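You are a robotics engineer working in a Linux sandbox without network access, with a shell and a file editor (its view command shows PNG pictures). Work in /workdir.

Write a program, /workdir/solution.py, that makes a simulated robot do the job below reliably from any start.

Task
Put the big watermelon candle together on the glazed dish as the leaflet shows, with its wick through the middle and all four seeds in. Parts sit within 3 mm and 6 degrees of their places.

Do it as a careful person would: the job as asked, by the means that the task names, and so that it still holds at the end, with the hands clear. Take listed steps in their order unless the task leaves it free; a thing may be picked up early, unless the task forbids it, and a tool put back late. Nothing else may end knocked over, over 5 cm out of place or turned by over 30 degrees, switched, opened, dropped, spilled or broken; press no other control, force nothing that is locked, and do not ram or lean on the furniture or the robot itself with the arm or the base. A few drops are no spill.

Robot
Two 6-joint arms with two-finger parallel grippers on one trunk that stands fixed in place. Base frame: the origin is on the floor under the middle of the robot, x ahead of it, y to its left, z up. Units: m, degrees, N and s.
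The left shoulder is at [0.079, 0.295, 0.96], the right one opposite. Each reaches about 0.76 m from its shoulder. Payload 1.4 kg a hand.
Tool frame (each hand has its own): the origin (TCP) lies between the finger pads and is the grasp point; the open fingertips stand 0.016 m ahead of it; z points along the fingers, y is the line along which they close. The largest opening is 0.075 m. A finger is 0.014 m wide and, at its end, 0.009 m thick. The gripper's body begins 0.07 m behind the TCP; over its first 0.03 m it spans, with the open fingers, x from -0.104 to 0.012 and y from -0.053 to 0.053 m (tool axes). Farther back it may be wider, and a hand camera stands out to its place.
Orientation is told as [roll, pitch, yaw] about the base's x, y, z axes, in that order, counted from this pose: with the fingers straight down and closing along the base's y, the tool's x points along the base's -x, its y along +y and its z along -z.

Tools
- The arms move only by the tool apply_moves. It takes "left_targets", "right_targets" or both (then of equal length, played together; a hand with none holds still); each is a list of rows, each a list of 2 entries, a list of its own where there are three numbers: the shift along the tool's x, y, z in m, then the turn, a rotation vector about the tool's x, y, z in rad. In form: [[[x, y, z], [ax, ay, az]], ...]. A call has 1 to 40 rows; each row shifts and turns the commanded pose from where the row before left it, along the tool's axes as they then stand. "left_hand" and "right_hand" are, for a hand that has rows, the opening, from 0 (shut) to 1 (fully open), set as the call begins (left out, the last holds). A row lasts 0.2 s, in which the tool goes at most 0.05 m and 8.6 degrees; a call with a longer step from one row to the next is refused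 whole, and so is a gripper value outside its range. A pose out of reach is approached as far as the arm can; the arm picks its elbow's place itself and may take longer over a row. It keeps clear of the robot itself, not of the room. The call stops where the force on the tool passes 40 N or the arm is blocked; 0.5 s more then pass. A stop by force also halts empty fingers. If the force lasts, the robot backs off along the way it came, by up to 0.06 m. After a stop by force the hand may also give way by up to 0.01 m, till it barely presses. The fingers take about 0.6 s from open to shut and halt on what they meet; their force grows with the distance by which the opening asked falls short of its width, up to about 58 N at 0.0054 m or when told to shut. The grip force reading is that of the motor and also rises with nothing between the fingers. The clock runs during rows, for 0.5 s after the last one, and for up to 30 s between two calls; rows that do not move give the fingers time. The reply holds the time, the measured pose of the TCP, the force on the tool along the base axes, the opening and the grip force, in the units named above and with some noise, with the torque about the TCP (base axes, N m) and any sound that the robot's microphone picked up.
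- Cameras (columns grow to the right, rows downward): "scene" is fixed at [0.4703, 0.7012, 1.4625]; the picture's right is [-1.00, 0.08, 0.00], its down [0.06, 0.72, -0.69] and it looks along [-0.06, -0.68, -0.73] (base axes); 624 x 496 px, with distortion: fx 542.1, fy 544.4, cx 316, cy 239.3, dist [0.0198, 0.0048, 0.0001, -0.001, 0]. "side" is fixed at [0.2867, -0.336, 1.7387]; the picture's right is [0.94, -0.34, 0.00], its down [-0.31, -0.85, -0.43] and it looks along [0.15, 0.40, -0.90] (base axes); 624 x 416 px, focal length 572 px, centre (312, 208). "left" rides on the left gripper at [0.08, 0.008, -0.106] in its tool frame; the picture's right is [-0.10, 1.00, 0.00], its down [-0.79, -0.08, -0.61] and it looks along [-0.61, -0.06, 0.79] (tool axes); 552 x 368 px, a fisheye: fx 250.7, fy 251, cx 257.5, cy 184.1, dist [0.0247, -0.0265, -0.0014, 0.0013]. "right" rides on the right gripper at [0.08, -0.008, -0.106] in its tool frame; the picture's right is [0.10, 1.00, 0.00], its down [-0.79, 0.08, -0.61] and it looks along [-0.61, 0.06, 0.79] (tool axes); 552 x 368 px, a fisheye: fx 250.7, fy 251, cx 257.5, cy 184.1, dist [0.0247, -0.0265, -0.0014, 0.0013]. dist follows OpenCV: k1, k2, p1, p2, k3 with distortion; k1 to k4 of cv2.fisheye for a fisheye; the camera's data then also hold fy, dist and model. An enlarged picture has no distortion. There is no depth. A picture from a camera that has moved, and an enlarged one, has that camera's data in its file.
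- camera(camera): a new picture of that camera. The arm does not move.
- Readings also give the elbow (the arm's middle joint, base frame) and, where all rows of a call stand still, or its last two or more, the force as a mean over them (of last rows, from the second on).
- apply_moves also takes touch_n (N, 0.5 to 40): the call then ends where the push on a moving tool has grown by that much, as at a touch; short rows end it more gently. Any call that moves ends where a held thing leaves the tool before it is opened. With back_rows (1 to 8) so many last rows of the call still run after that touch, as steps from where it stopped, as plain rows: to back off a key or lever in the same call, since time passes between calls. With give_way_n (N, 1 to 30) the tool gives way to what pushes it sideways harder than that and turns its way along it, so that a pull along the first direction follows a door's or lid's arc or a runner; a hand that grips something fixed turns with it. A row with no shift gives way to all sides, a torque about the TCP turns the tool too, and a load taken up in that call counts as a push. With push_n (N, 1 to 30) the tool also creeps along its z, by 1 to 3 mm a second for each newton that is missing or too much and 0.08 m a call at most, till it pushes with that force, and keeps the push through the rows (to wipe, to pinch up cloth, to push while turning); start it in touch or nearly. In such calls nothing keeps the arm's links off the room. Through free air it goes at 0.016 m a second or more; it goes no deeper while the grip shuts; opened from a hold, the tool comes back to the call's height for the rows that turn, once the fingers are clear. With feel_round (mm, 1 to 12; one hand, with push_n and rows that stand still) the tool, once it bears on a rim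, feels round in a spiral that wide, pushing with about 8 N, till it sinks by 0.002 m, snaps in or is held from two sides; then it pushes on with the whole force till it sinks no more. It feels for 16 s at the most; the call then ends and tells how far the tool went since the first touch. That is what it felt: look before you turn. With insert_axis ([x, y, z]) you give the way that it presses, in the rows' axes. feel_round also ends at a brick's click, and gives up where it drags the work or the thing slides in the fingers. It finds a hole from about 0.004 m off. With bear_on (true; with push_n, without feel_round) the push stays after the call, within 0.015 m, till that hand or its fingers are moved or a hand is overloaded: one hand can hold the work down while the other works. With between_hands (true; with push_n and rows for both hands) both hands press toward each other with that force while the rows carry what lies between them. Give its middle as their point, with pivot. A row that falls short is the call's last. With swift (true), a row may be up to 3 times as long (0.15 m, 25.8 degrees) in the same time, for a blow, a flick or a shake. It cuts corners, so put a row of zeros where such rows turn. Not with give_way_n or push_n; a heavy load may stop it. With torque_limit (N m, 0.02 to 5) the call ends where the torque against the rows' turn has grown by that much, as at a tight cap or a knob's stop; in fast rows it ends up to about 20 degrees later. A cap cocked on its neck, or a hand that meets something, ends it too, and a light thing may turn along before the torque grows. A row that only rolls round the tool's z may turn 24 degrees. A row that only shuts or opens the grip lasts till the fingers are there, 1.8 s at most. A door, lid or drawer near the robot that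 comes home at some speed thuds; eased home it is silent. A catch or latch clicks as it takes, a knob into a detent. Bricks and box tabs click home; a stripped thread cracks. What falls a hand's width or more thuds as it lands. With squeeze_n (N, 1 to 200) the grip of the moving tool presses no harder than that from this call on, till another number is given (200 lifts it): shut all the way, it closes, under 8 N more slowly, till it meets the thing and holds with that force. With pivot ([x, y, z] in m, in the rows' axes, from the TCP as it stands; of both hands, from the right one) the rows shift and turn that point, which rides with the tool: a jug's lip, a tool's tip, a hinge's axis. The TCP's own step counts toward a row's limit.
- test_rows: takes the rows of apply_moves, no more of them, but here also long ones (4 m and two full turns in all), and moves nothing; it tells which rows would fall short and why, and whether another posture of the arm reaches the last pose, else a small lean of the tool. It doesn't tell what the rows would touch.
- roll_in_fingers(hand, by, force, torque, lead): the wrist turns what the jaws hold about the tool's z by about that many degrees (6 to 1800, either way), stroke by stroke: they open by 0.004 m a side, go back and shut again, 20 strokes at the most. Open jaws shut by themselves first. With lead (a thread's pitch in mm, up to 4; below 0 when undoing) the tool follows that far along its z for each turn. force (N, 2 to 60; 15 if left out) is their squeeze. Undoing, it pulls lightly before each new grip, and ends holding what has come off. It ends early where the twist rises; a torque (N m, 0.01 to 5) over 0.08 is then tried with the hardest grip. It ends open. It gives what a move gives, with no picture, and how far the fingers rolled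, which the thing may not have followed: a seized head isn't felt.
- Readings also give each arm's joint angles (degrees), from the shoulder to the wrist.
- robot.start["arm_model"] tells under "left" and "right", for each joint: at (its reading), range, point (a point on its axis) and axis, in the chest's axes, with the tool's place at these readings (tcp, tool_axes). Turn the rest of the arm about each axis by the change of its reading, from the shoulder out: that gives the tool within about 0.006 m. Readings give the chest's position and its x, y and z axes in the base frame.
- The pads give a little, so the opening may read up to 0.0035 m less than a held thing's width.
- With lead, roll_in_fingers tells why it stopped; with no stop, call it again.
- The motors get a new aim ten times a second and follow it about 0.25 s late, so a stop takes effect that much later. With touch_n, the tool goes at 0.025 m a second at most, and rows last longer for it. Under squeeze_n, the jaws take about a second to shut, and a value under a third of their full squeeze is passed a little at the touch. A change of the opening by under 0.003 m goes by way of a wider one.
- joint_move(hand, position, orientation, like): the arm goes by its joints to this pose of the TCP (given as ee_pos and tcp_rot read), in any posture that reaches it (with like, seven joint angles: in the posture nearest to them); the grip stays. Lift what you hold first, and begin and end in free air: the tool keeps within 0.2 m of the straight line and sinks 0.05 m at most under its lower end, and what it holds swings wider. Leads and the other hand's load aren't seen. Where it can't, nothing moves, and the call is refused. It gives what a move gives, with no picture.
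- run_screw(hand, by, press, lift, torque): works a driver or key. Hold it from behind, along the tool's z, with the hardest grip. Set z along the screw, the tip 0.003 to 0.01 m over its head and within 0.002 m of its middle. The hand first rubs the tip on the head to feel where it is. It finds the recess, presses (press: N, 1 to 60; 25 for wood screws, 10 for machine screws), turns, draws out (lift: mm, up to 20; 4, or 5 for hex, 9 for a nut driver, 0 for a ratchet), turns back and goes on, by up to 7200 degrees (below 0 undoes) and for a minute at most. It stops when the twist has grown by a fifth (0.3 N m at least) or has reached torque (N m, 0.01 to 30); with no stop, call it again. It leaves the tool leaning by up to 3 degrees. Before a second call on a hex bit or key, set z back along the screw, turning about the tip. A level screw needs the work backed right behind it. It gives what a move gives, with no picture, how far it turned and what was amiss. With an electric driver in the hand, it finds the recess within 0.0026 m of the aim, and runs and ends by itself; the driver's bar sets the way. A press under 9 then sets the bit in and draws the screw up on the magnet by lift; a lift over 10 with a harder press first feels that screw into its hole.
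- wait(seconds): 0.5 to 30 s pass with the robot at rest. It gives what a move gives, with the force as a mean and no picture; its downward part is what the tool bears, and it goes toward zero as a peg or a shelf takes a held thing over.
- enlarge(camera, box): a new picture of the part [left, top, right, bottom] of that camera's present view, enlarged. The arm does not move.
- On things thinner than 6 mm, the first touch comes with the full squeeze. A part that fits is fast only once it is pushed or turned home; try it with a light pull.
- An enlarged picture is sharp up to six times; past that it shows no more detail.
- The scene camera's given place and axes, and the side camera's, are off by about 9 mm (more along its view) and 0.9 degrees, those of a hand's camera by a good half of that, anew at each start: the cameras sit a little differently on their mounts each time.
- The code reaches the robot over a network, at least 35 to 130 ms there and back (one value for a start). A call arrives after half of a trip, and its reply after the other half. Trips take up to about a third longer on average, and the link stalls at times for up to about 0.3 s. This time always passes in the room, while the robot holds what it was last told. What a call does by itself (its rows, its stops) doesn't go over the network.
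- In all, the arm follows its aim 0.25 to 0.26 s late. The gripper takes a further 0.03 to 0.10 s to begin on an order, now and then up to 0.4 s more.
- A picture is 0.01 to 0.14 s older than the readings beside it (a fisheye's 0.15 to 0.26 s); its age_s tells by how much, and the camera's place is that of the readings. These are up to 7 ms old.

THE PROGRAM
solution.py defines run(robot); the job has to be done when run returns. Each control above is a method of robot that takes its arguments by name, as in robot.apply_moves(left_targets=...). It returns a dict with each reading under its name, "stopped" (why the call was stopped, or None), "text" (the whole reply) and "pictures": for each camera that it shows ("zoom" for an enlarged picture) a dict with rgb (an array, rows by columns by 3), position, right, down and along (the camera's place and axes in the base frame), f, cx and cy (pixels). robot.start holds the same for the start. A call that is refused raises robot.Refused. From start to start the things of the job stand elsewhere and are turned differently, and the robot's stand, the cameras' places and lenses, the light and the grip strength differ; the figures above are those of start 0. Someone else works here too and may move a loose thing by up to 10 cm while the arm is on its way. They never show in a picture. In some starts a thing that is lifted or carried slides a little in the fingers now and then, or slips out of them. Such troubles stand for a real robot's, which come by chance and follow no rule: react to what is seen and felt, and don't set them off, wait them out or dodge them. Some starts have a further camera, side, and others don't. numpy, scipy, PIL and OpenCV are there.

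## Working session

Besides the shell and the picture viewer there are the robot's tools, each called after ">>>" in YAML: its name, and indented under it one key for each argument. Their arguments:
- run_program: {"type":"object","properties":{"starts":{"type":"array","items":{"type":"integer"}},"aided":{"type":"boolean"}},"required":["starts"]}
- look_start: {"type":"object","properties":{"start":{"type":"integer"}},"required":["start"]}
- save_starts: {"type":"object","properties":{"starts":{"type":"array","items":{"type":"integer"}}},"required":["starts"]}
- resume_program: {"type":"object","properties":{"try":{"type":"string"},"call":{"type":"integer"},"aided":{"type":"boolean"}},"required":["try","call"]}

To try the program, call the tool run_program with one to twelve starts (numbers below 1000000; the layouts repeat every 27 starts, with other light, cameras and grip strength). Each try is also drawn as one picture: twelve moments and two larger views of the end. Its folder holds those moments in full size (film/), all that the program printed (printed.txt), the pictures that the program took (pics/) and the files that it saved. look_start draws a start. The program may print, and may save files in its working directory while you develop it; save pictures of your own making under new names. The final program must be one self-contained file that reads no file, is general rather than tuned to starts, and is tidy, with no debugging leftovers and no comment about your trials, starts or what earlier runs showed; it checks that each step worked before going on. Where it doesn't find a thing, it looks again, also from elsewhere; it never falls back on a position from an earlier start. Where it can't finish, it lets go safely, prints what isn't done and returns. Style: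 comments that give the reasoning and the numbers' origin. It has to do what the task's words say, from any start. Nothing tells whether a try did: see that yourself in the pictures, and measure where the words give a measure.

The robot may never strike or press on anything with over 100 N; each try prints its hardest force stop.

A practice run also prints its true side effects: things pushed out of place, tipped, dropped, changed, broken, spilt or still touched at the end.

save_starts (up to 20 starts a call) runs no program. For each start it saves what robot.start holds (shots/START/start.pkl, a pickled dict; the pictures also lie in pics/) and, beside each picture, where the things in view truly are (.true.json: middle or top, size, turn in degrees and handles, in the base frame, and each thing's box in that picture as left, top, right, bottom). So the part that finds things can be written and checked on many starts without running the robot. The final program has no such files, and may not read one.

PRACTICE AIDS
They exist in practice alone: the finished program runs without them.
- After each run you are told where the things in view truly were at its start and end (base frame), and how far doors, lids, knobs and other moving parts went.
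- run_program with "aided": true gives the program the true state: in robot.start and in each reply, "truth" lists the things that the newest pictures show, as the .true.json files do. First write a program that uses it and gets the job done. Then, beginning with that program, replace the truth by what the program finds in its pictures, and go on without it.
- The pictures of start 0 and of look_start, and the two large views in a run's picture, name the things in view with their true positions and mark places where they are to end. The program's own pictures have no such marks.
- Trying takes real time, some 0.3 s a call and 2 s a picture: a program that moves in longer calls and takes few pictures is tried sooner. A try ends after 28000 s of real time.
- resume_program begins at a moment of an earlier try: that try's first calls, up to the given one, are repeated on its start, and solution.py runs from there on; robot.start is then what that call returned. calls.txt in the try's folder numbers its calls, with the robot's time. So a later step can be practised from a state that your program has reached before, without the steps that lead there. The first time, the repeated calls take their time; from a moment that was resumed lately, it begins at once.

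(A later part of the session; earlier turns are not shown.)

View /tmp/m.png

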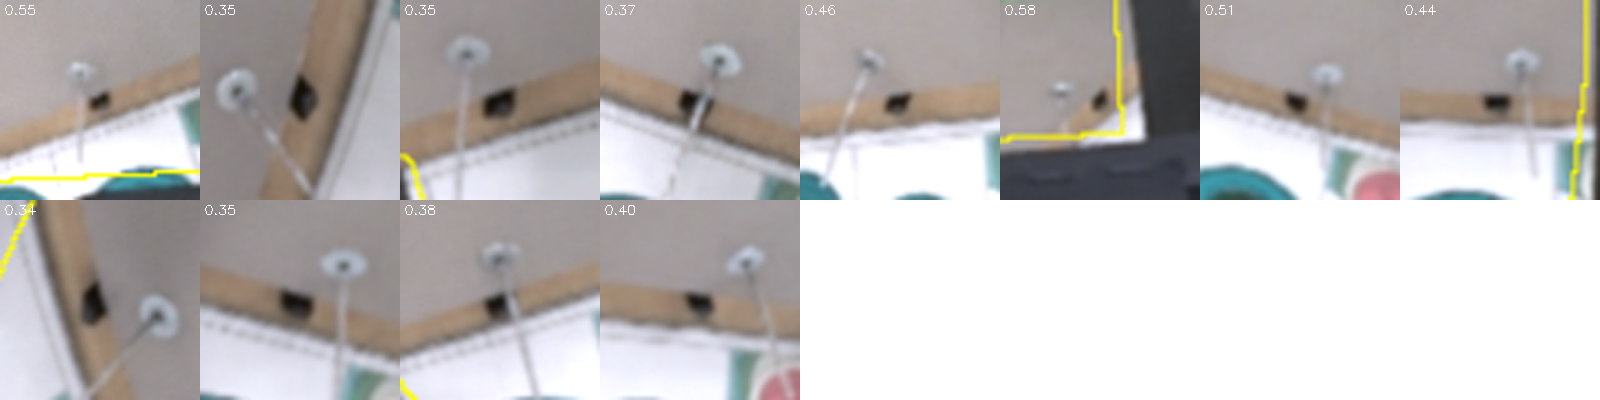

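```bash
cd /workdir && wc -l src/*.py dev/*.py && cat src/a_geometry.py src/b_vision.py src/c_shapes.py
```

```text
   171 src/a_geometry.py
   292 src/b_vision.py
   204 src/c_shapes.py
   305 src/d_arm.py
   118 src/e_room.py
   309 src/f_planner.py
   123 src/g_spot.py
   232 src/h_eyes.py
   236 src/i_hands.py
   266 src/j_job.py
    15 dev/an6.py
    14 dev/an6b.py
    24 dev/an6c.py
    17 dev/an6d.py
    17 dev/an6e.py
     8 dev/an7.py
    47 dev/base.py
    35 dev/cal1.py
    45 dev/cal2.py
    62 dev/cal3.py
     4 dev/cal4.py
    62 dev/cal5.py
    16 dev/cal6.py
    38 dev/cam.py
    23 dev/col.py
    20 dev/det.py
   123 dev/e1.py
    11 dev/e2.py
   169 dev/e3.py
     9 dev/ed.py
    37 dev/exp1.py
    43 dev/exp2.py
    19 dev/exp3.py
    34 dev/exp4.py
    12 dev/exp5.py
    23 dev/exp6.py
    13 dev/exp7.py
    59 dev/exp8.py
    17 dev/exp9.py
    62 dev/fing.py
    11 dev/ft.py
    25 dev/geo1.py
    56 dev/geo2.py
    63 dev/geo3.py
    58 dev/geo4.py
    10 dev/geo5.py
    78 dev/hooks.py
    55 dev/kin.py
    19 dev/l1.py
    11 dev/l2.py
     4 dev/l3.py
     6 dev/l4.py
    21 dev/l5.py
     7 dev/l6.py
    20 dev/lay.py
    41 dev/lib.py
     4 dev/m.py
    10 dev/mont.py
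    16 dev/mos.py
    14 dev/p3.py
    33 dev/plan1.py
    44 dev/plan2.py
    27 dev/plot.py
     3 dev/prof.py
    39 dev/run_aided.py
    27 dev/run_dev.py
    10 dev/run_self.py
    17 dev/s1.py
    40 dev/s2.py
    29 dev/s3.py
    12 dev/s4.py
    14 dev/s5.py
    21 dev/s6.py
    29 dev/s7.py
     9 dev/s8.py
    15 dev/s9.py
    11 dev/sf.py
    22 dev/sl.py
    15 dev/sl2.py
    10 dev/sv.py
     9 dev/t1.py
    17 dev/t2.py
    11 dev/t3.py
    14 dev/t4.py
    14 dev/t5.py
     9 dev/tr.py
    10 dev/truth.py
  4374 total
import collections
import itertools
import math

import cv2
import numpy as np
from scipy.spatial.transform import Rotation

MM = 0.001
DEG = math.pi / 180
UP = np.array([0.0, 0.0, 1.0])


class Trouble(Exception):
    """A step did not work; the text tells what was seen or felt."""


# ---------------------------------------------------------------------------------------------
# Poses (4 x 4 matrices)
# ---------------------------------------------------------------------------------------------

def shift(x=0.0, y=0.0, z=0.0):
    pose = np.eye(4)
    pose[:3, 3] = x, y, z
    return pose


def spin(axis, angle):
    """A turn about the axis "x", "y" or "z"."""
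    i, j = {"x": (1, 2), "y": (2, 0), "z": (0, 1)}[axis]
    pose = np.eye(4)
    pose[i, i] = pose[j, j] = math.cos(angle)
    pose[j, i], pose[i, j] = math.sin(angle), -math.sin(angle)
    return pose


def offset(step):
    """The pose for six numbers: a shift and a rotation vector."""
    pose = shift(*step[:3])
    pose[:3, :3] = cv2.Rodrigues(np.array(step[3:6], float))[0]
    return pose


def inverse(pose):
    back = np.eye(4)
    back[:3, :3] = pose[:3, :3].T
    back[:3, 3] = -pose[:3, 3] @ pose[:3, :3]
    return back


def carry(pose, points):
    return np.asarray(points, float) @ pose[:3, :3].T + pose[:3, 3]


def nudged(pose, step):
    """The pose shifted, and turned about its own origin, along the outer axes."""
    moved = offset(step)
    moved[:3, :3] = moved[:3, :3] @ pose[:3, :3]
    moved[:3, 3] += pose[:3, 3]
    return moved


def gap(pose, goal):
    """The step with which nudged() takes the pose to the goal."""
    turn = Rotation.from_matrix(goal[:3, :3] @ pose[:3, :3].T).as_rotvec()
    return np.concatenate([goal[:3, 3] - pose[:3, 3], turn])


def raised(pose, height):
    return shift(z=height) @ pose


def spread_of(across, height, turn):
    """The sizes of a step's six numbers, from millimetres and degrees."""
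    return np.array([across * MM] * 2 + [height * MM] + [turn * DEG] * 3)


def tilt_of(pose):
    return math.acos(min(1.0, max(-1.0, pose[2, 2])))


def bearing(vector):
    return math.atan2(vector[1], vector[0])


def wrapped(angle, period=2 * math.pi):
    return (angle + period / 2) % period - period / 2


def length(vectors):
    return np.linalg.norm(vectors, axis=-1)


def unit(vectors):
    return vectors / (length(vectors)[..., None] + 1e-12)


def circle(radius, height, count=72):
    angle = np.linspace(0, 2 * math.pi, count, endpoint=False)
    return np.stack([radius * np.cos(angle), radius * np.sin(angle), np.full(count, height)], 1)


def box(xs, ys, zs):
    return np.array(list(itertools.product(xs, ys, zs)), float)


# ---------------------------------------------------------------------------------------------
# The arm's links, as robot.start["arm_model"] and the readings give them
# ---------------------------------------------------------------------------------------------

SIDE = {"left": 1.0, "right": -1.0}
SHOULDER_OUT, UPPER_ARM, FOREARM, WRIST = 0.02, 0.264, 0.25224, 0.074
ELBOW_KINK = 13.76 * DEG                        # the elbow's reading when the arm is straight
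TCP_FROM_WRIST = np.array([0.044, 0.0, 0.1663])  # in the tool's axes
FINGERS_DOWN = np.diag([-1.0, 1.0, -1.0, 1.0])
# Joints: azimuth, shoulder, elbow, wrist pitch, wrist roll, spin.
JOINT_LOW = np.array([-100, -88, 14, -88, -88, -118]) * DEG
JOINT_HIGH = np.array([100, 118, 175, 88, 88, 118]) * DEG
SHOULDER = np.eye(6)[1]
MAX_OPENING = 0.075


def arm_root(hand):
    return np.array([0.06, 0.3 * SIDE[hand], 0.96])


def tool_turn(heading, pitch):
    """The fingers close along a level line and point toward the heading by the pitch."""
    return spin("z", heading) @ spin("y", -pitch) @ FINGERS_DOWN


def tool_at(hand, q):
    """The tool's pose for the joint angles q."""
    forearm, wrist = q[1] + q[2] - ELBOW_KINK, q[1] + q[2] + q[3]
    out = (SHOULDER_OUT + UPPER_ARM * math.sin(q[1]) + FOREARM * math.sin(forearm)
           + WRIST * math.sin(wrist))
    up = UPPER_ARM * math.cos(q[1]) + FOREARM * math.cos(forearm) + WRIST * math.cos(wrist)
    pose = (spin("z", q[0]) @ spin("y", wrist - math.pi) @ spin("x", q[4]) @ spin("z", q[5])
            @ FINGERS_DOWN)
    pose[:3, 3] = (arm_root(hand) + [out * math.cos(q[0]), out * math.sin(q[0]), up]
                   + pose[:3, :3] @ TCP_FROM_WRIST)
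    return pose


def joints_for(hand, pose):
    """The joint angles (elbow up) for a pose of the tool, or None beyond the arm's length."""
    centre = pose[:3, 3] - pose[:3, :3] @ TCP_FROM_WRIST - arm_root(hand)
    azimuth = bearing(centre)
    turn = spin("z", -azimuth) @ pose @ FINGERS_DOWN
    wrist = math.atan2(turn[0, 2], turn[2, 2]) + math.pi
    out = math.hypot(centre[0], centre[1]) - SHOULDER_OUT - WRIST * math.sin(wrist)
    up = centre[2] - WRIST * math.cos(wrist)
    cosine = (out ** 2 + up ** 2 - UPPER_ARM ** 2 - FOREARM ** 2) / (2 * UPPER_ARM * FOREARM)
    if abs(cosine) > 1:
        return None
    bend = math.acos(cosine)
    shoulder = math.atan2(out, up) - math.atan2(FOREARM * math.sin(bend),
                                                UPPER_ARM + FOREARM * cosine)
    elbow = bend + ELBOW_KINK
    return np.array([azimuth, shoulder, elbow, wrist - shoulder - elbow,
                     -math.asin(min(1.0, max(-1.0, turn[1, 2]))),
                     math.atan2(turn[1, 0], turn[1, 1])])


def jacobian(pose_of, values, step=1e-5):
    """How pose_of(values) shifts and turns with each of the values."""
    pose = pose_of(values)
    return np.stack([gap(pose, pose_of(values + step * row)) for row in np.eye(len(values))],
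                    1) / step


# ---------------------------------------------------------------------------------------------
# Pictures
# ---------------------------------------------------------------------------------------------

def ramp(value, low, high):
    return np.clip((value - low) / (high - low), 0.0, 1.0)


def tone(colours, name):
    """How much colours look like a material, from 0 to 1.

    The colours are relative to the grey board's, which takes out the camera's cast and the
    light's strength. Hues are judged by ratios, so that shade does not change them. Each ramp
    lies between the material's value and that of the things it is seen against.
    """
    r, g, b = (colours[..., i] + 0.1 for i in range(3))  # the 0.1 calms the grain in dark pixels
    if name == "red":
        return ramp(r / g, 1.35, 1.9)
    if name == "green":
        return np.minimum(ramp(g / r, 1.04, 1.4), ramp(g / b, 0.92, 1.08))
    if name == "teal":
        return ramp(np.minimum(g, b) / r, 1.08, 1.5)
    if name == "wood":
        return ramp(r / b, 1.05, 1.55)
    if name == "grey":
        return 1 - ramp(r / b, 1.0, 1.55)
    if name == "lit red":
        return ramp(r, 0.5, 2.0)
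    if name == "pale":
        return ramp(np.log(g), -0.9, 0.9)
    if name == "steel":  # bright and a little blue
        return ramp(np.log(b) + 1.5 * np.clip(np.log(b / r), -0.05, 0.2), -0.9, 1.1)
    return 1 - ramp(np.maximum(np.maximum(r, g), b), 0.3, 1.2)  # dark


def camera_pose(data):
    """Where a picture's camera is read to be."""
    u, _, vt = np.linalg.svd(np.column_stack([data["right"], data["down"], data["along"]]))
    pose = shift(*data["position"])
    pose[:3, :3] = u @ vt
    return pose


def sample(image, pixels):
    """The image's values at pixel places (a pixel's middle lies at its index + 0.5)."""
    flat = np.clip(pixels.reshape(-1, 2), -9, 9999).astype(np.float32) - 0.5
    rows = np.resize(flat, (len(flat) // 1024 + 1, 1024, 2))  # remap takes no very long rows
    values = cv2.remap(image, rows, None, cv2.INTER_LINEAR, borderMode=cv2.BORDER_REPLICATE)
    return values.reshape(-1, *image.shape[2:])[:len(flat)].reshape(pixels.shape[:-1]
                                                                     + image.shape[2:])


class Picture:
    """A hand camera's picture, fisheye or enlarged, with the camera's pose."""

    def __init__(self, data, pose, grey):
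        self.colours = (data["rgb"] / grey).astype(np.float32)
        self.burnt = (data["rgb"][..., 1] > 245).astype(np.uint8)
        self.pose = pose
        self.focal = np.array([data["f"], data.get("fy", data["f"])], float)
        self.centre = np.array([data["cx"], data["cy"]], float)
        self.lens = np.array(data["dist"], float) if data.get("model") == "fisheye" else None
        self.size = np.array(self.colours.shape[1::-1])
        self.hidden = np.ones(self.colours.shape[:2], np.uint8)  # 1 where there is nothing to see
        self.hidden[2:-2, 2:-2] = 0
        if self.lens is not None:
            # The fisheye's picture ends in a black ring, some 63 degrees from its axis.
            v, u = np.indices(self.hidden.shape)
            self.hidden[np.hypot(u - self.centre[0], v - self.centre[1]) > 1.05 * data["f"]] = 1

    @property
    def eye(self):
        return self.pose[:3, 3]

    def _bent(self, angle):
        return angle * (1 + angle ** 2 * np.polyval(self.lens[::-1], angle ** 2))

    def pixels(self, points):
        local = (np.asarray(points, float) - self.eye) @ self.pose[:3, :3]
        if self.lens is None:
            scale = 1 / np.maximum(local[..., 2], 1e-4)
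        else:
            off_axis = length(local[..., :2]) + 1e-12
            angle = np.minimum(np.arctan2(off_axis, local[..., 2]), 1.5)
            scale = self._bent(angle) / off_axis
        return local[..., :2] * scale[..., None] * self.focal + self.centre

    def rays(self, pixels):
        flat = (np.asarray(pixels, float) - self.centre) / self.focal
        depth = np.ones(flat.shape[:-1])
        if self.lens is not None:
            angle = bent = length(flat) + 1e-12
            for _ in range(8):
                angle = angle * bent / self._bent(angle)
            depth = bent / np.tan(angle)
        return unit(np.concatenate([flat, depth[..., None]], -1)) @ self.pose[:3, :3].T

    def on_level(self, pixels, height):
        rays = self.rays(pixels)
        return self.eye + rays * ((height - self.eye[2]) / np.minimum(rays[..., 2], -0.02))[..., None]

    def scale_at(self, point):
        """Pixels per metre."""
        return self.focal[0] / length(point - self.eye)

    def sees(self, pixels):
        return sample(self.hidden, pixels) == 0

    def silhouette(self, points, margin=0):
        """A mask of the points' convex hull, grown by the margin in pixels."""
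        mask = np.zeros_like(self.hidden)
        corners = np.clip(self.pixels(points) - 0.5, -3000, 3000) * 8
        hull = cv2.convexHull(corners.astype(np.int32))
        cv2.fillConvexPoly(mask, hull, 1, cv2.LINE_8, 3)
        if margin >= 1:
            cv2.polylines(mask, [hull], True, 1, int(2 * margin), cv2.LINE_8, 3)
        return mask

    def without(self, solids, margin=1.0 * MM):
        """The same picture with convex solids blanked out, each with a margin around it."""
        rest = Picture.__new__(Picture)
        rest.__dict__.update(self.__dict__, hidden=self.hidden.copy())
        for points in solids:
            if ((points - self.eye) @ self.pose[:3, 2]).min() > 0.01 or self.lens is not None:
                rest.hidden |= self.silhouette(points, 1 + margin * self.scale_at(points.mean(0)))
        return rest


# ---------------------------------------------------------------------------------------------
# Fitting a model's edges to pictures
# ---------------------------------------------------------------------------------------------

class Edge:
    """Points along a model's edge; the material lies on the side away from 'outward'."""

    def __init__(self, corners, inside, material, spacing, closed=True):
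        corners = np.asarray(corners, float)
        if closed:
            corners = np.vstack([corners, corners[:1]])
        sides = np.diff(corners, axis=0)
        ends = np.cumsum(length(sides))
        places = np.arange(spacing / 2, ends[-1], spacing)
        side = np.searchsorted(ends, places)
        self.along = unit(sides)[side]
        self.points = corners[side + 1] - self.along * (ends[side] - places)[:, None]
        self.outward = unit(self.points - inside)
        self.material = material

    def only(self, keep):
        self.points, self.along, self.outward = (a[keep] for a in (self.points, self.along,
                                                                   self.outward))
        return self

    def moved(self, pose):
        self.points = carry(pose, self.points)
        self.along, self.outward = (way @ pose[:3, :3].T for way in (self.along, self.outward))
        return self

    def around_hollow(self):
        self.outward = -self.outward
        return self


def outline(points, eye, material, spacing):
    """The edge of a convex solid as seen from the eye."""
    middle = points.mean(0)
    ahead = unit(middle - eye)
    across = np.linalg.svd(ahead[None])[2][1:]
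    flat = (points - eye) @ across.T / ((points - eye) @ ahead)[:, None]
    hull = cv2.convexHull(flat.astype(np.float32), returnPoints=False)[:, 0]
    return Edge(points[hull], middle, material, spacing)


def find_edges(picture, pose, edge, reach):
    """Searches across a model's edge, within reach pixels, for the step out of its material.

    Gives the model's points in view, their normals in the picture, the pixels found and whether
< truncated lines 438-455 >
...ree = free[keep]
    # The drop of the material's tone tells which step is meant. The plain change of colour,
    # which blur does not shift to either side, tells where exactly it lies.
    match = tone(profile, edge.material)
    drop = (match[:, :-4] - match[:, 4:]) * (free[:, :-4] & free[:, 4:])
    if edge.material == "pale":  # in shade a pale thing may be the darker side
        drop = np.maximum(drop, -0.5 * drop)
    change = length(profile[:, 3:-1] - profile[:, 1:-3]) + length(profile[:, 4:] - profile[:, :-4])
    middle = steps[2:-2]
    score = np.sqrt(np.maximum(drop, 0) * change) * (1 - 0.4 * (middle / reach) ** 2)
    rows = np.arange(len(score))
    best = np.clip(score.argmax(1), 2, len(middle) - 3)
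    found = drop[rows, best] > 0.03
    best += np.stack([change[rows, best + k] for k in (-1, 0, 1)]).argmax(0) - 1
    before, at, after = (change[rows, best + k] for k in (-1, 0, 1))
    fine = np.clip((after - before) / np.maximum(4 * at - 2 * before - 2 * after, 1e-6), -1, 1)
    places = pixels[keep] + (middle[best] + fine * stride)[:, None] * normals[keep]
    # Where both sides of an edge are burnt out to white, its absence says nothing.
    counts = found | (sample(picture.burnt, pixels[keep] + normals[keep]) == 0)
    return edge.points[keep][counts], normals[keep][counts], places[counts], found[counts]


class Fit:
    """Moves a model from a guessed pose till its edges lie on those in the pictures.

    edges(eye) gives the model's edges as seen from a point of its own frame. The spread (six
    standard deviations or a covariance, as for nudged) says how far the guess may be off, and
    the reach how far to search at first, in metres.
    """

    EDGE_ERROR = 0.35  # pixels: what is left of an edge's place after a good fit
    INDEPENDENT = 40   # neighbouring points err alike: a picture counts as so many at the most
    SIZE_ERROR = 0.15 * MM  # a model seems too large or small by so much, at its outline

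    def __init__(self, pictures, edges, guess, spread, reach):
        spread = np.asarray(spread, float)
        prior = np.diag(spread ** -2.0) if spread.ndim == 1 else np.linalg.inv(spread)
        self.pose, self.information = guess, np.zeros((6, 6))
        self.support, self.seen = 0.0, 0
        self.covariance = np.linalg.inv(prior)
        first = edges(carry(inverse(guess), pictures[0].eye))
        if not first:
            return
        scale = pictures[0].scale_at(carry(guess, first[0].points.mean(0)))
        least = max(2.5, 0.55 * MM * scale)  # the models are true to about a quarter of this
        reach = max(least, reach * scale)
        rounds = math.ceil(math.log(reach / least) / math.log(1.5)) + 1
        for pixels in list(np.geomspace(reach, least, rounds)) + [least]:
            matches = []
            for picture in pictures:
                eye = carry(inverse(self.pose), picture.eye)
                found = [find_edges(picture, self.pose, edge, pixels) for edge in edges(eye)]
                if found:
                    matches.append((picture, *(np.concatenate(a) for a in zip(*found))))
            self.seen = sum(len(match[1]) for match in matches)
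            matches = [match for match in matches if len(match[1])]
            if self.seen < 6:
                self.support = 0.0
                return
            for softness in (0.6, 0.35, 0.24):
                self._step(matches, guess, prior, softness * pixels)
        self.covariance = np.linalg.inv(self.information + prior)

    def _step(self, matches, guess, prior, softness):
        """One Gauss-Newton step; points farther off than the softness count less and less."""
        self.information, pull, agreeing = np.zeros((6, 6)), np.zeros(6), 0
        for picture, points, normals, places, found in matches:
            points = carry(self.pose, points)
            pixels = picture.pixels(points)
            misses = np.sum((places - pixels) * normals, 1)
            slopes = np.stack([np.sum((picture.pixels(points + 1e-5 * axis) - pixels) * normals, 1)
                               for axis in np.eye(3)], 1) / 1e-5
            spokes = points - points.mean(0)
            size = length(spokes).mean() + 1e-9
            growth = np.sum(slopes * spokes, 1) / size
            slopes = np.hstack([slopes, np.cross(points - self.pose[:3, 3], slopes)])
            weights = found / (1 + (misses / softness) ** 2)
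            weights *= (min(1.0, self.INDEPENDENT / max(1, len(points)))
                        / (self.EDGE_ERROR * softness / 0.6) ** 2)
            # What a slightly wrong size explains as well is not put down to the distance.
            weighed = slopes.T * weights
            weighed -= (np.outer(weighed @ growth, growth * weights)
                        / (growth ** 2 @ weights + self.SIZE_ERROR ** -2))
            self.information += weighed @ slopes
            pull += weighed @ misses
            # The big parts' edges are chamfered, and the light may pick out either side of that.
            chamfer = min(0.005 * size, 0.2 * MM) * picture.scale_at(points.mean(0))
            agreeing += np.sum(found & (np.abs(misses) < 2 * softness + chamfer))
        self.support = agreeing / self.seen
        step = np.linalg.solve(self.information + prior, pull + prior @ gap(self.pose, guess))
        self.pose = nudged(self.pose, step)


def support_of(fit):
    """The share of the model's points in view that lie on an edge of the picture."""
    return fit.support


# ---------------------------------------------------------------------------------------------
# Shapes. Sizes were measured on enlarged pictures; tables are in millimetres.
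# ---------------------------------------------------------------------------------------------

TABLE_TOP, BOARD_TOP = 0.730, 0.739
# The following are counted from the middle of the board's top; the board is square to the robot.
BOARD_HALF = np.array([0.155, 0.350])
DISH_ON_BOARD = np.array([-0.050, 0.0, 0.0])
RACK_SOLID = box((-0.066, -0.034), (-0.307, -0.127), (0.0, 0.005))
TABLE_NEAR, TABLE_RIGHT, TABLE_LEFT = -0.183, -0.610, 0.415  # a wall stands at the right end
LEAFLET_FOOT, LEAFLET_HALF, LEAFLET_SLOPE = 0.195, 0.28, 60 * DEG  # the half includes its play
LEAFLET_LIP = 0.010  # its face would meet the table so far in front of where the wood is seen to end

# One finger's outline as the hand's camera sees it (tool axes, y from the pad outward): down its
# back to the tip, across the tip, and up the front edge of the pad.
FINGER_LINE = np.array([[5.9, 19.9, -40.1], [6.0, 8.2, -12.5], [5.8, 7.6, -9.9], [5.7, 3.0, 15.8],
                        [6.2, 1.9, 16.0], [5.3, 0, 16.1], [-6.2, 0, 15.9], [-29.7, 0, -15.2]]) * MM
# Cuts through a finger from the tip up: z, its front and back x, and its thickness.
FINGER_CUTS = np.array([[16.1, -6.2, 6.1, 3.0], [-11, -26.5, 6.1, 7.8], [-35, -54, 6.3, 18.4],
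                        [-52, -102, 6.4, 26], [-66, -102, 6.5, 32]]) * MM
FINGER_TIP, TIP_HALF_WIDTH = 16 * MM, 6.2 * MM
TIPS = (0, 0, FINGER_TIP)
GRIPPER_BODY = box((-0.104, 0.012), (-0.053, 0.053), (-0.100, -0.070))


def finger_edges(eye):
    """The edges of the fully open fingers."""
    edges = []
    for side in (1, -1):
        line = (FINGER_LINE + [0, MAX_OPENING / 2, 0]) * [1, side, 1]
        inside = np.array([0.006, side * MAX_OPENING / 2, -0.02])
        edges.append(Edge(line[:6], inside - [0, side * 2 * MM, 0], "dark", 0.7 * MM, False))
        edges.append(Edge(line[5:], inside + [0, side * 10 * MM, 0], "dark", 1.5 * MM, False))
    return edges


def gripper_solids(opening):
    """Convex pieces of the gripper that stand in the camera's view."""
    cuts = [box((front, back), (opening / 2, opening / 2 + thick), (z,))
            for z, front, back, thick in FINGER_CUTS]
    return [GRIPPER_BODY] + [np.vstack(cuts[i:i + 2]) * [1, side, 1]
                             for i in range(len(cuts) - 1) for side in (1, -1)]


def gripper_balls(opening):
    """Balls that cover the gripper, its camera and the wrist: middles and radii."""
    finger = [(x, thick, z, thick) for z, thick, xs in (
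        (13.5, 2.5, (-5, 0, 5)), (6, 4, (-10, -3, 3)), (-8, 6, (-20, -9, 2)),
        (-20, 8, (-30, -16, -1)), (-33, 11, (-46, -25, -3)), (-46, 13, (-62, -32, -5)),
        (-59, 15, (-92, -75, -40, -6))) for x in xs]
    finger = np.array(finger) * MM + [0, opening / 2, 0, 0]
    body = [(x, y, -86, 25) for x in (-88, -60, -32, -4) for y in (-38, 0, 38)]
    body += [(87, 0, -118, 28), (40, 0, -115, 25), (-44, 0, -130, 48), (-44, 0, -185, 55)]
    balls = np.vstack([finger, finger * [1, -1, 1, 1], np.array(body) * MM])
    return balls[:, :3], balls[:, 3]


def lathe(profile):
    return np.vstack([circle(radius * MM, height * MM) for height, radius in profile])


def ring(radius, height, material, spacing=2.5 * MM):
    return Edge(circle(radius * MM, height * MM), [0, 0, height * MM], material, spacing)


class Shape:
    """A part's form in its own frame, whose origin is the middle of its underside.

    The fingertips reach 'depth' under its top: a little less than it will stand out of the
    candle, so that they stay clear when it goes in. 'seat' is the height of its underside in
    the part that it goes on.
    """

    is_round = True
    lean = 0.0
    fallen = ()  # the attitudes in which it can lie on its side

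    def __init__(self, name, material, solid, depth=0.0, seat=0.0):
        self.name, self.material, self.solid = name, material, solid
        self.depth, self.seat = depth * MM, seat * MM
        self.height, self.radius = solid[:, 2].max(), length(solid[:, :2]).max()
        self.middle = np.array([0, 0, self.height / 2])

    def edges(self, eye):
        return [outline(self.solid, eye, self.material, self.radius / 14)]

    def grips(self, closing):
        """Where fingers that close along this way across the axis hold it, and how wide it is."""
        return [(np.zeros(3), 2 * self.radius)]

    def lying_tilt(self, pose):
        """The tilt at which it is laid down after it was found fallen at the pose."""
        return tilt_of(pose)


class Shell(Shape):
    """A bowl too wide for the gripper, so it is held by the rim.

    Where the wall slopes inside, the bowl droops till that side lies nearly flat on the pad. So
    the fingers lean as much from the start.
    """

    def __init__(self, name, material, profile, hollow, lean, depth, seat):
        super().__init__(name, material, lathe(profile), depth, seat)
        self.hollow = hollow * MM  # the inner radius where the fingertip bears on the wall
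        self.lean = lean * DEG

    def grips(self, closing):
        return [(side * closing * (self.radius + self.hollow) / 2, self.radius - self.hollow)
                for side in (1, -1)]


class Pith(Shell):
    fallen = (spin("y", 72.6 * DEG),)  # on its cone

    def edges(self, eye):
        """Its flank is nearly as grey as the board, so the edges of its rim are used as well."""
        if eye[2] < self.height + 0.01:
            return super().edges(eye)
        near_rim = ring(35.5, 48, "pale")
        near_rim.only(np.sum(near_rim.outward * unit(eye - near_rim.points), 1) > 0.2)
        return super().edges(eye) + [near_rim, ring(30.7, 48, "pale").around_hollow()]


def mirrored(half, height):
    """A closed outline from the corners on its +y side."""
    half = np.array([(x, y, height) for x, y in half])
    return np.vstack([half, half[::-1] * [1, -1, 1]]) * MM


class Heart(Shape):
    POCKET = mirrored([(9.7, 1.6), (19.7, 5.4), (23.8, 5.4), (27.0, 2.2)], 53.5)
    POCKET_RADIUS = 18.35 * MM
    fallen = (spin("y", 74.7 * DEG),)  # on its cone

    def pocket_edges(self):
        return [Edge(self.POCKET, self.POCKET.mean(0), "lit red", 1.5 * MM).around_hollow()
                .moved(spin("z", k * math.pi / 2)) for k in range(4)]


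class Wick(Shape):
    STICK, DISC = 1.25 * MM, 9 * MM  # radii

    def edges(self, eye):
        stick = outline(lathe([(8, 1.25), (68, 1.25)]), eye, "pale", 2 * MM)
        return [ring(8.8, 0.6, "pale", 1.2 * MM), stick.only(stick.points[:, 2] > 0.012)]

    def grips(self, closing):
        return [(np.zeros(3), 2 * self.STICK)]

    def lying_tilt(self, pose):
        return math.pi / 2 + math.asin((self.DISC - self.STICK) / self.height)


class Seed(Shape):
    """A drop-shaped prism; x points to its tip, and it has two parallel flats behind its middle."""

    is_round = False
    FLATS = np.array([-2.8 * MM, 0, 0])
    # On a long flank, a flat, a bevel or its end, by the bearings of these faces.
    fallen = tuple(spin("y", 90 * DEG) @ spin("z", -face * DEG) for face in (69.4, 90, 135, 180))

    def edges(self, eye):
        """Seen from its tip, the glossy flanks mirror the ground: only its cap and tip are dark."""
        view = unit(eye - self.middle)
        pieces = [self.solid]
        if view[0] > 0.2 and 0.36 * view[0] + 0.93 * abs(view[1]) < 0.33:  # along a flank's normal
            pieces = [self.solid[self.solid[:, 2] > 14 * MM], self.solid[self.solid[:, 0] > 6 * MM]]
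        return [outline(points, eye, "dark", 0.5 * MM) for points in pieces]

    def grips(self, closing):
        across = self.solid @ closing
        middle = self.FLATS if abs(closing[1]) > 0.95 else closing * (across.max() + across.min()) / 2
        return [(middle, np.ptp(across))]


SEED_FLANK = np.array([(7.0, 0.56), (-1.6, 3.95), (-5.05, 3.95), (-7.3, 1.6)])
SEED_FACE = 0.78 * SEED_FLANK  # inside the chamfer

DISH = Shape("dish", "teal", lathe([(1, 60), (19.5, 78), (21, 75)]))
RIND = Shell("rind", "green", [(0, 28.2), (4, 31.5), (8, 35.4), (13, 38.4), (18, 40.7), (24, 43),
                               (30, 44), (36, 45), (43, 45), (44, 44)], 35.8, 12, 7, 9.5)
PITH = Pith("pith", "pale", [(0, 25.3), (35.7, 36.5), (47, 36.5), (48, 35.7)], 30.4, 0, 8, 7.0)
WICK = Wick("wick", "pale", lathe([(0, 9), (0.6, 9), (68, 1.25)]), 14, 6.0)
HEART = Heart("heart", "red", lathe([(0, 19.2), (34, 28.5), (52.6, 28.5), (53.5, 27.7)]), 9.5, 6.5)
SEED = Seed("seed", "dark", np.vstack([mirrored(SEED_FACE, 0), mirrored(SEED_FLANK, 1.4),
                                       mirrored(SEED_FLANK, 14.6), mirrored(SEED_FACE, 16)]), 9.5, 47.0)


def leaflet_edges(eye):
    """Where the table's wood ends at the leaflet's foot."""
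    return [Edge([[0, -0.15, 0], [0, 0.15, 0]], [-1.0, 0, 0], "wood", 5 * MM, False)]


def board_edges(eye):
    """The landmarks for the calibration: the board's rim and the rack on it."""
    edges = []
    half = BOARD_HALF - 0.5 * MM  # the top edge is eased
    for axis, side in itertools.product((0, 1), (1, -1)):
        ends = np.zeros((2, 3))
        ends[:, axis] = side * half[axis]
        ends[:, 1 - axis] = np.array([1, -1]) * (half[1 - axis] - 0.02)  # short of the corners
        edges.append(Edge(ends, np.zeros(3), "grey", 7 * MM, False))
    return edges + [outline(RACK_SOLID, eye, "wood", 8 * MM)]
```

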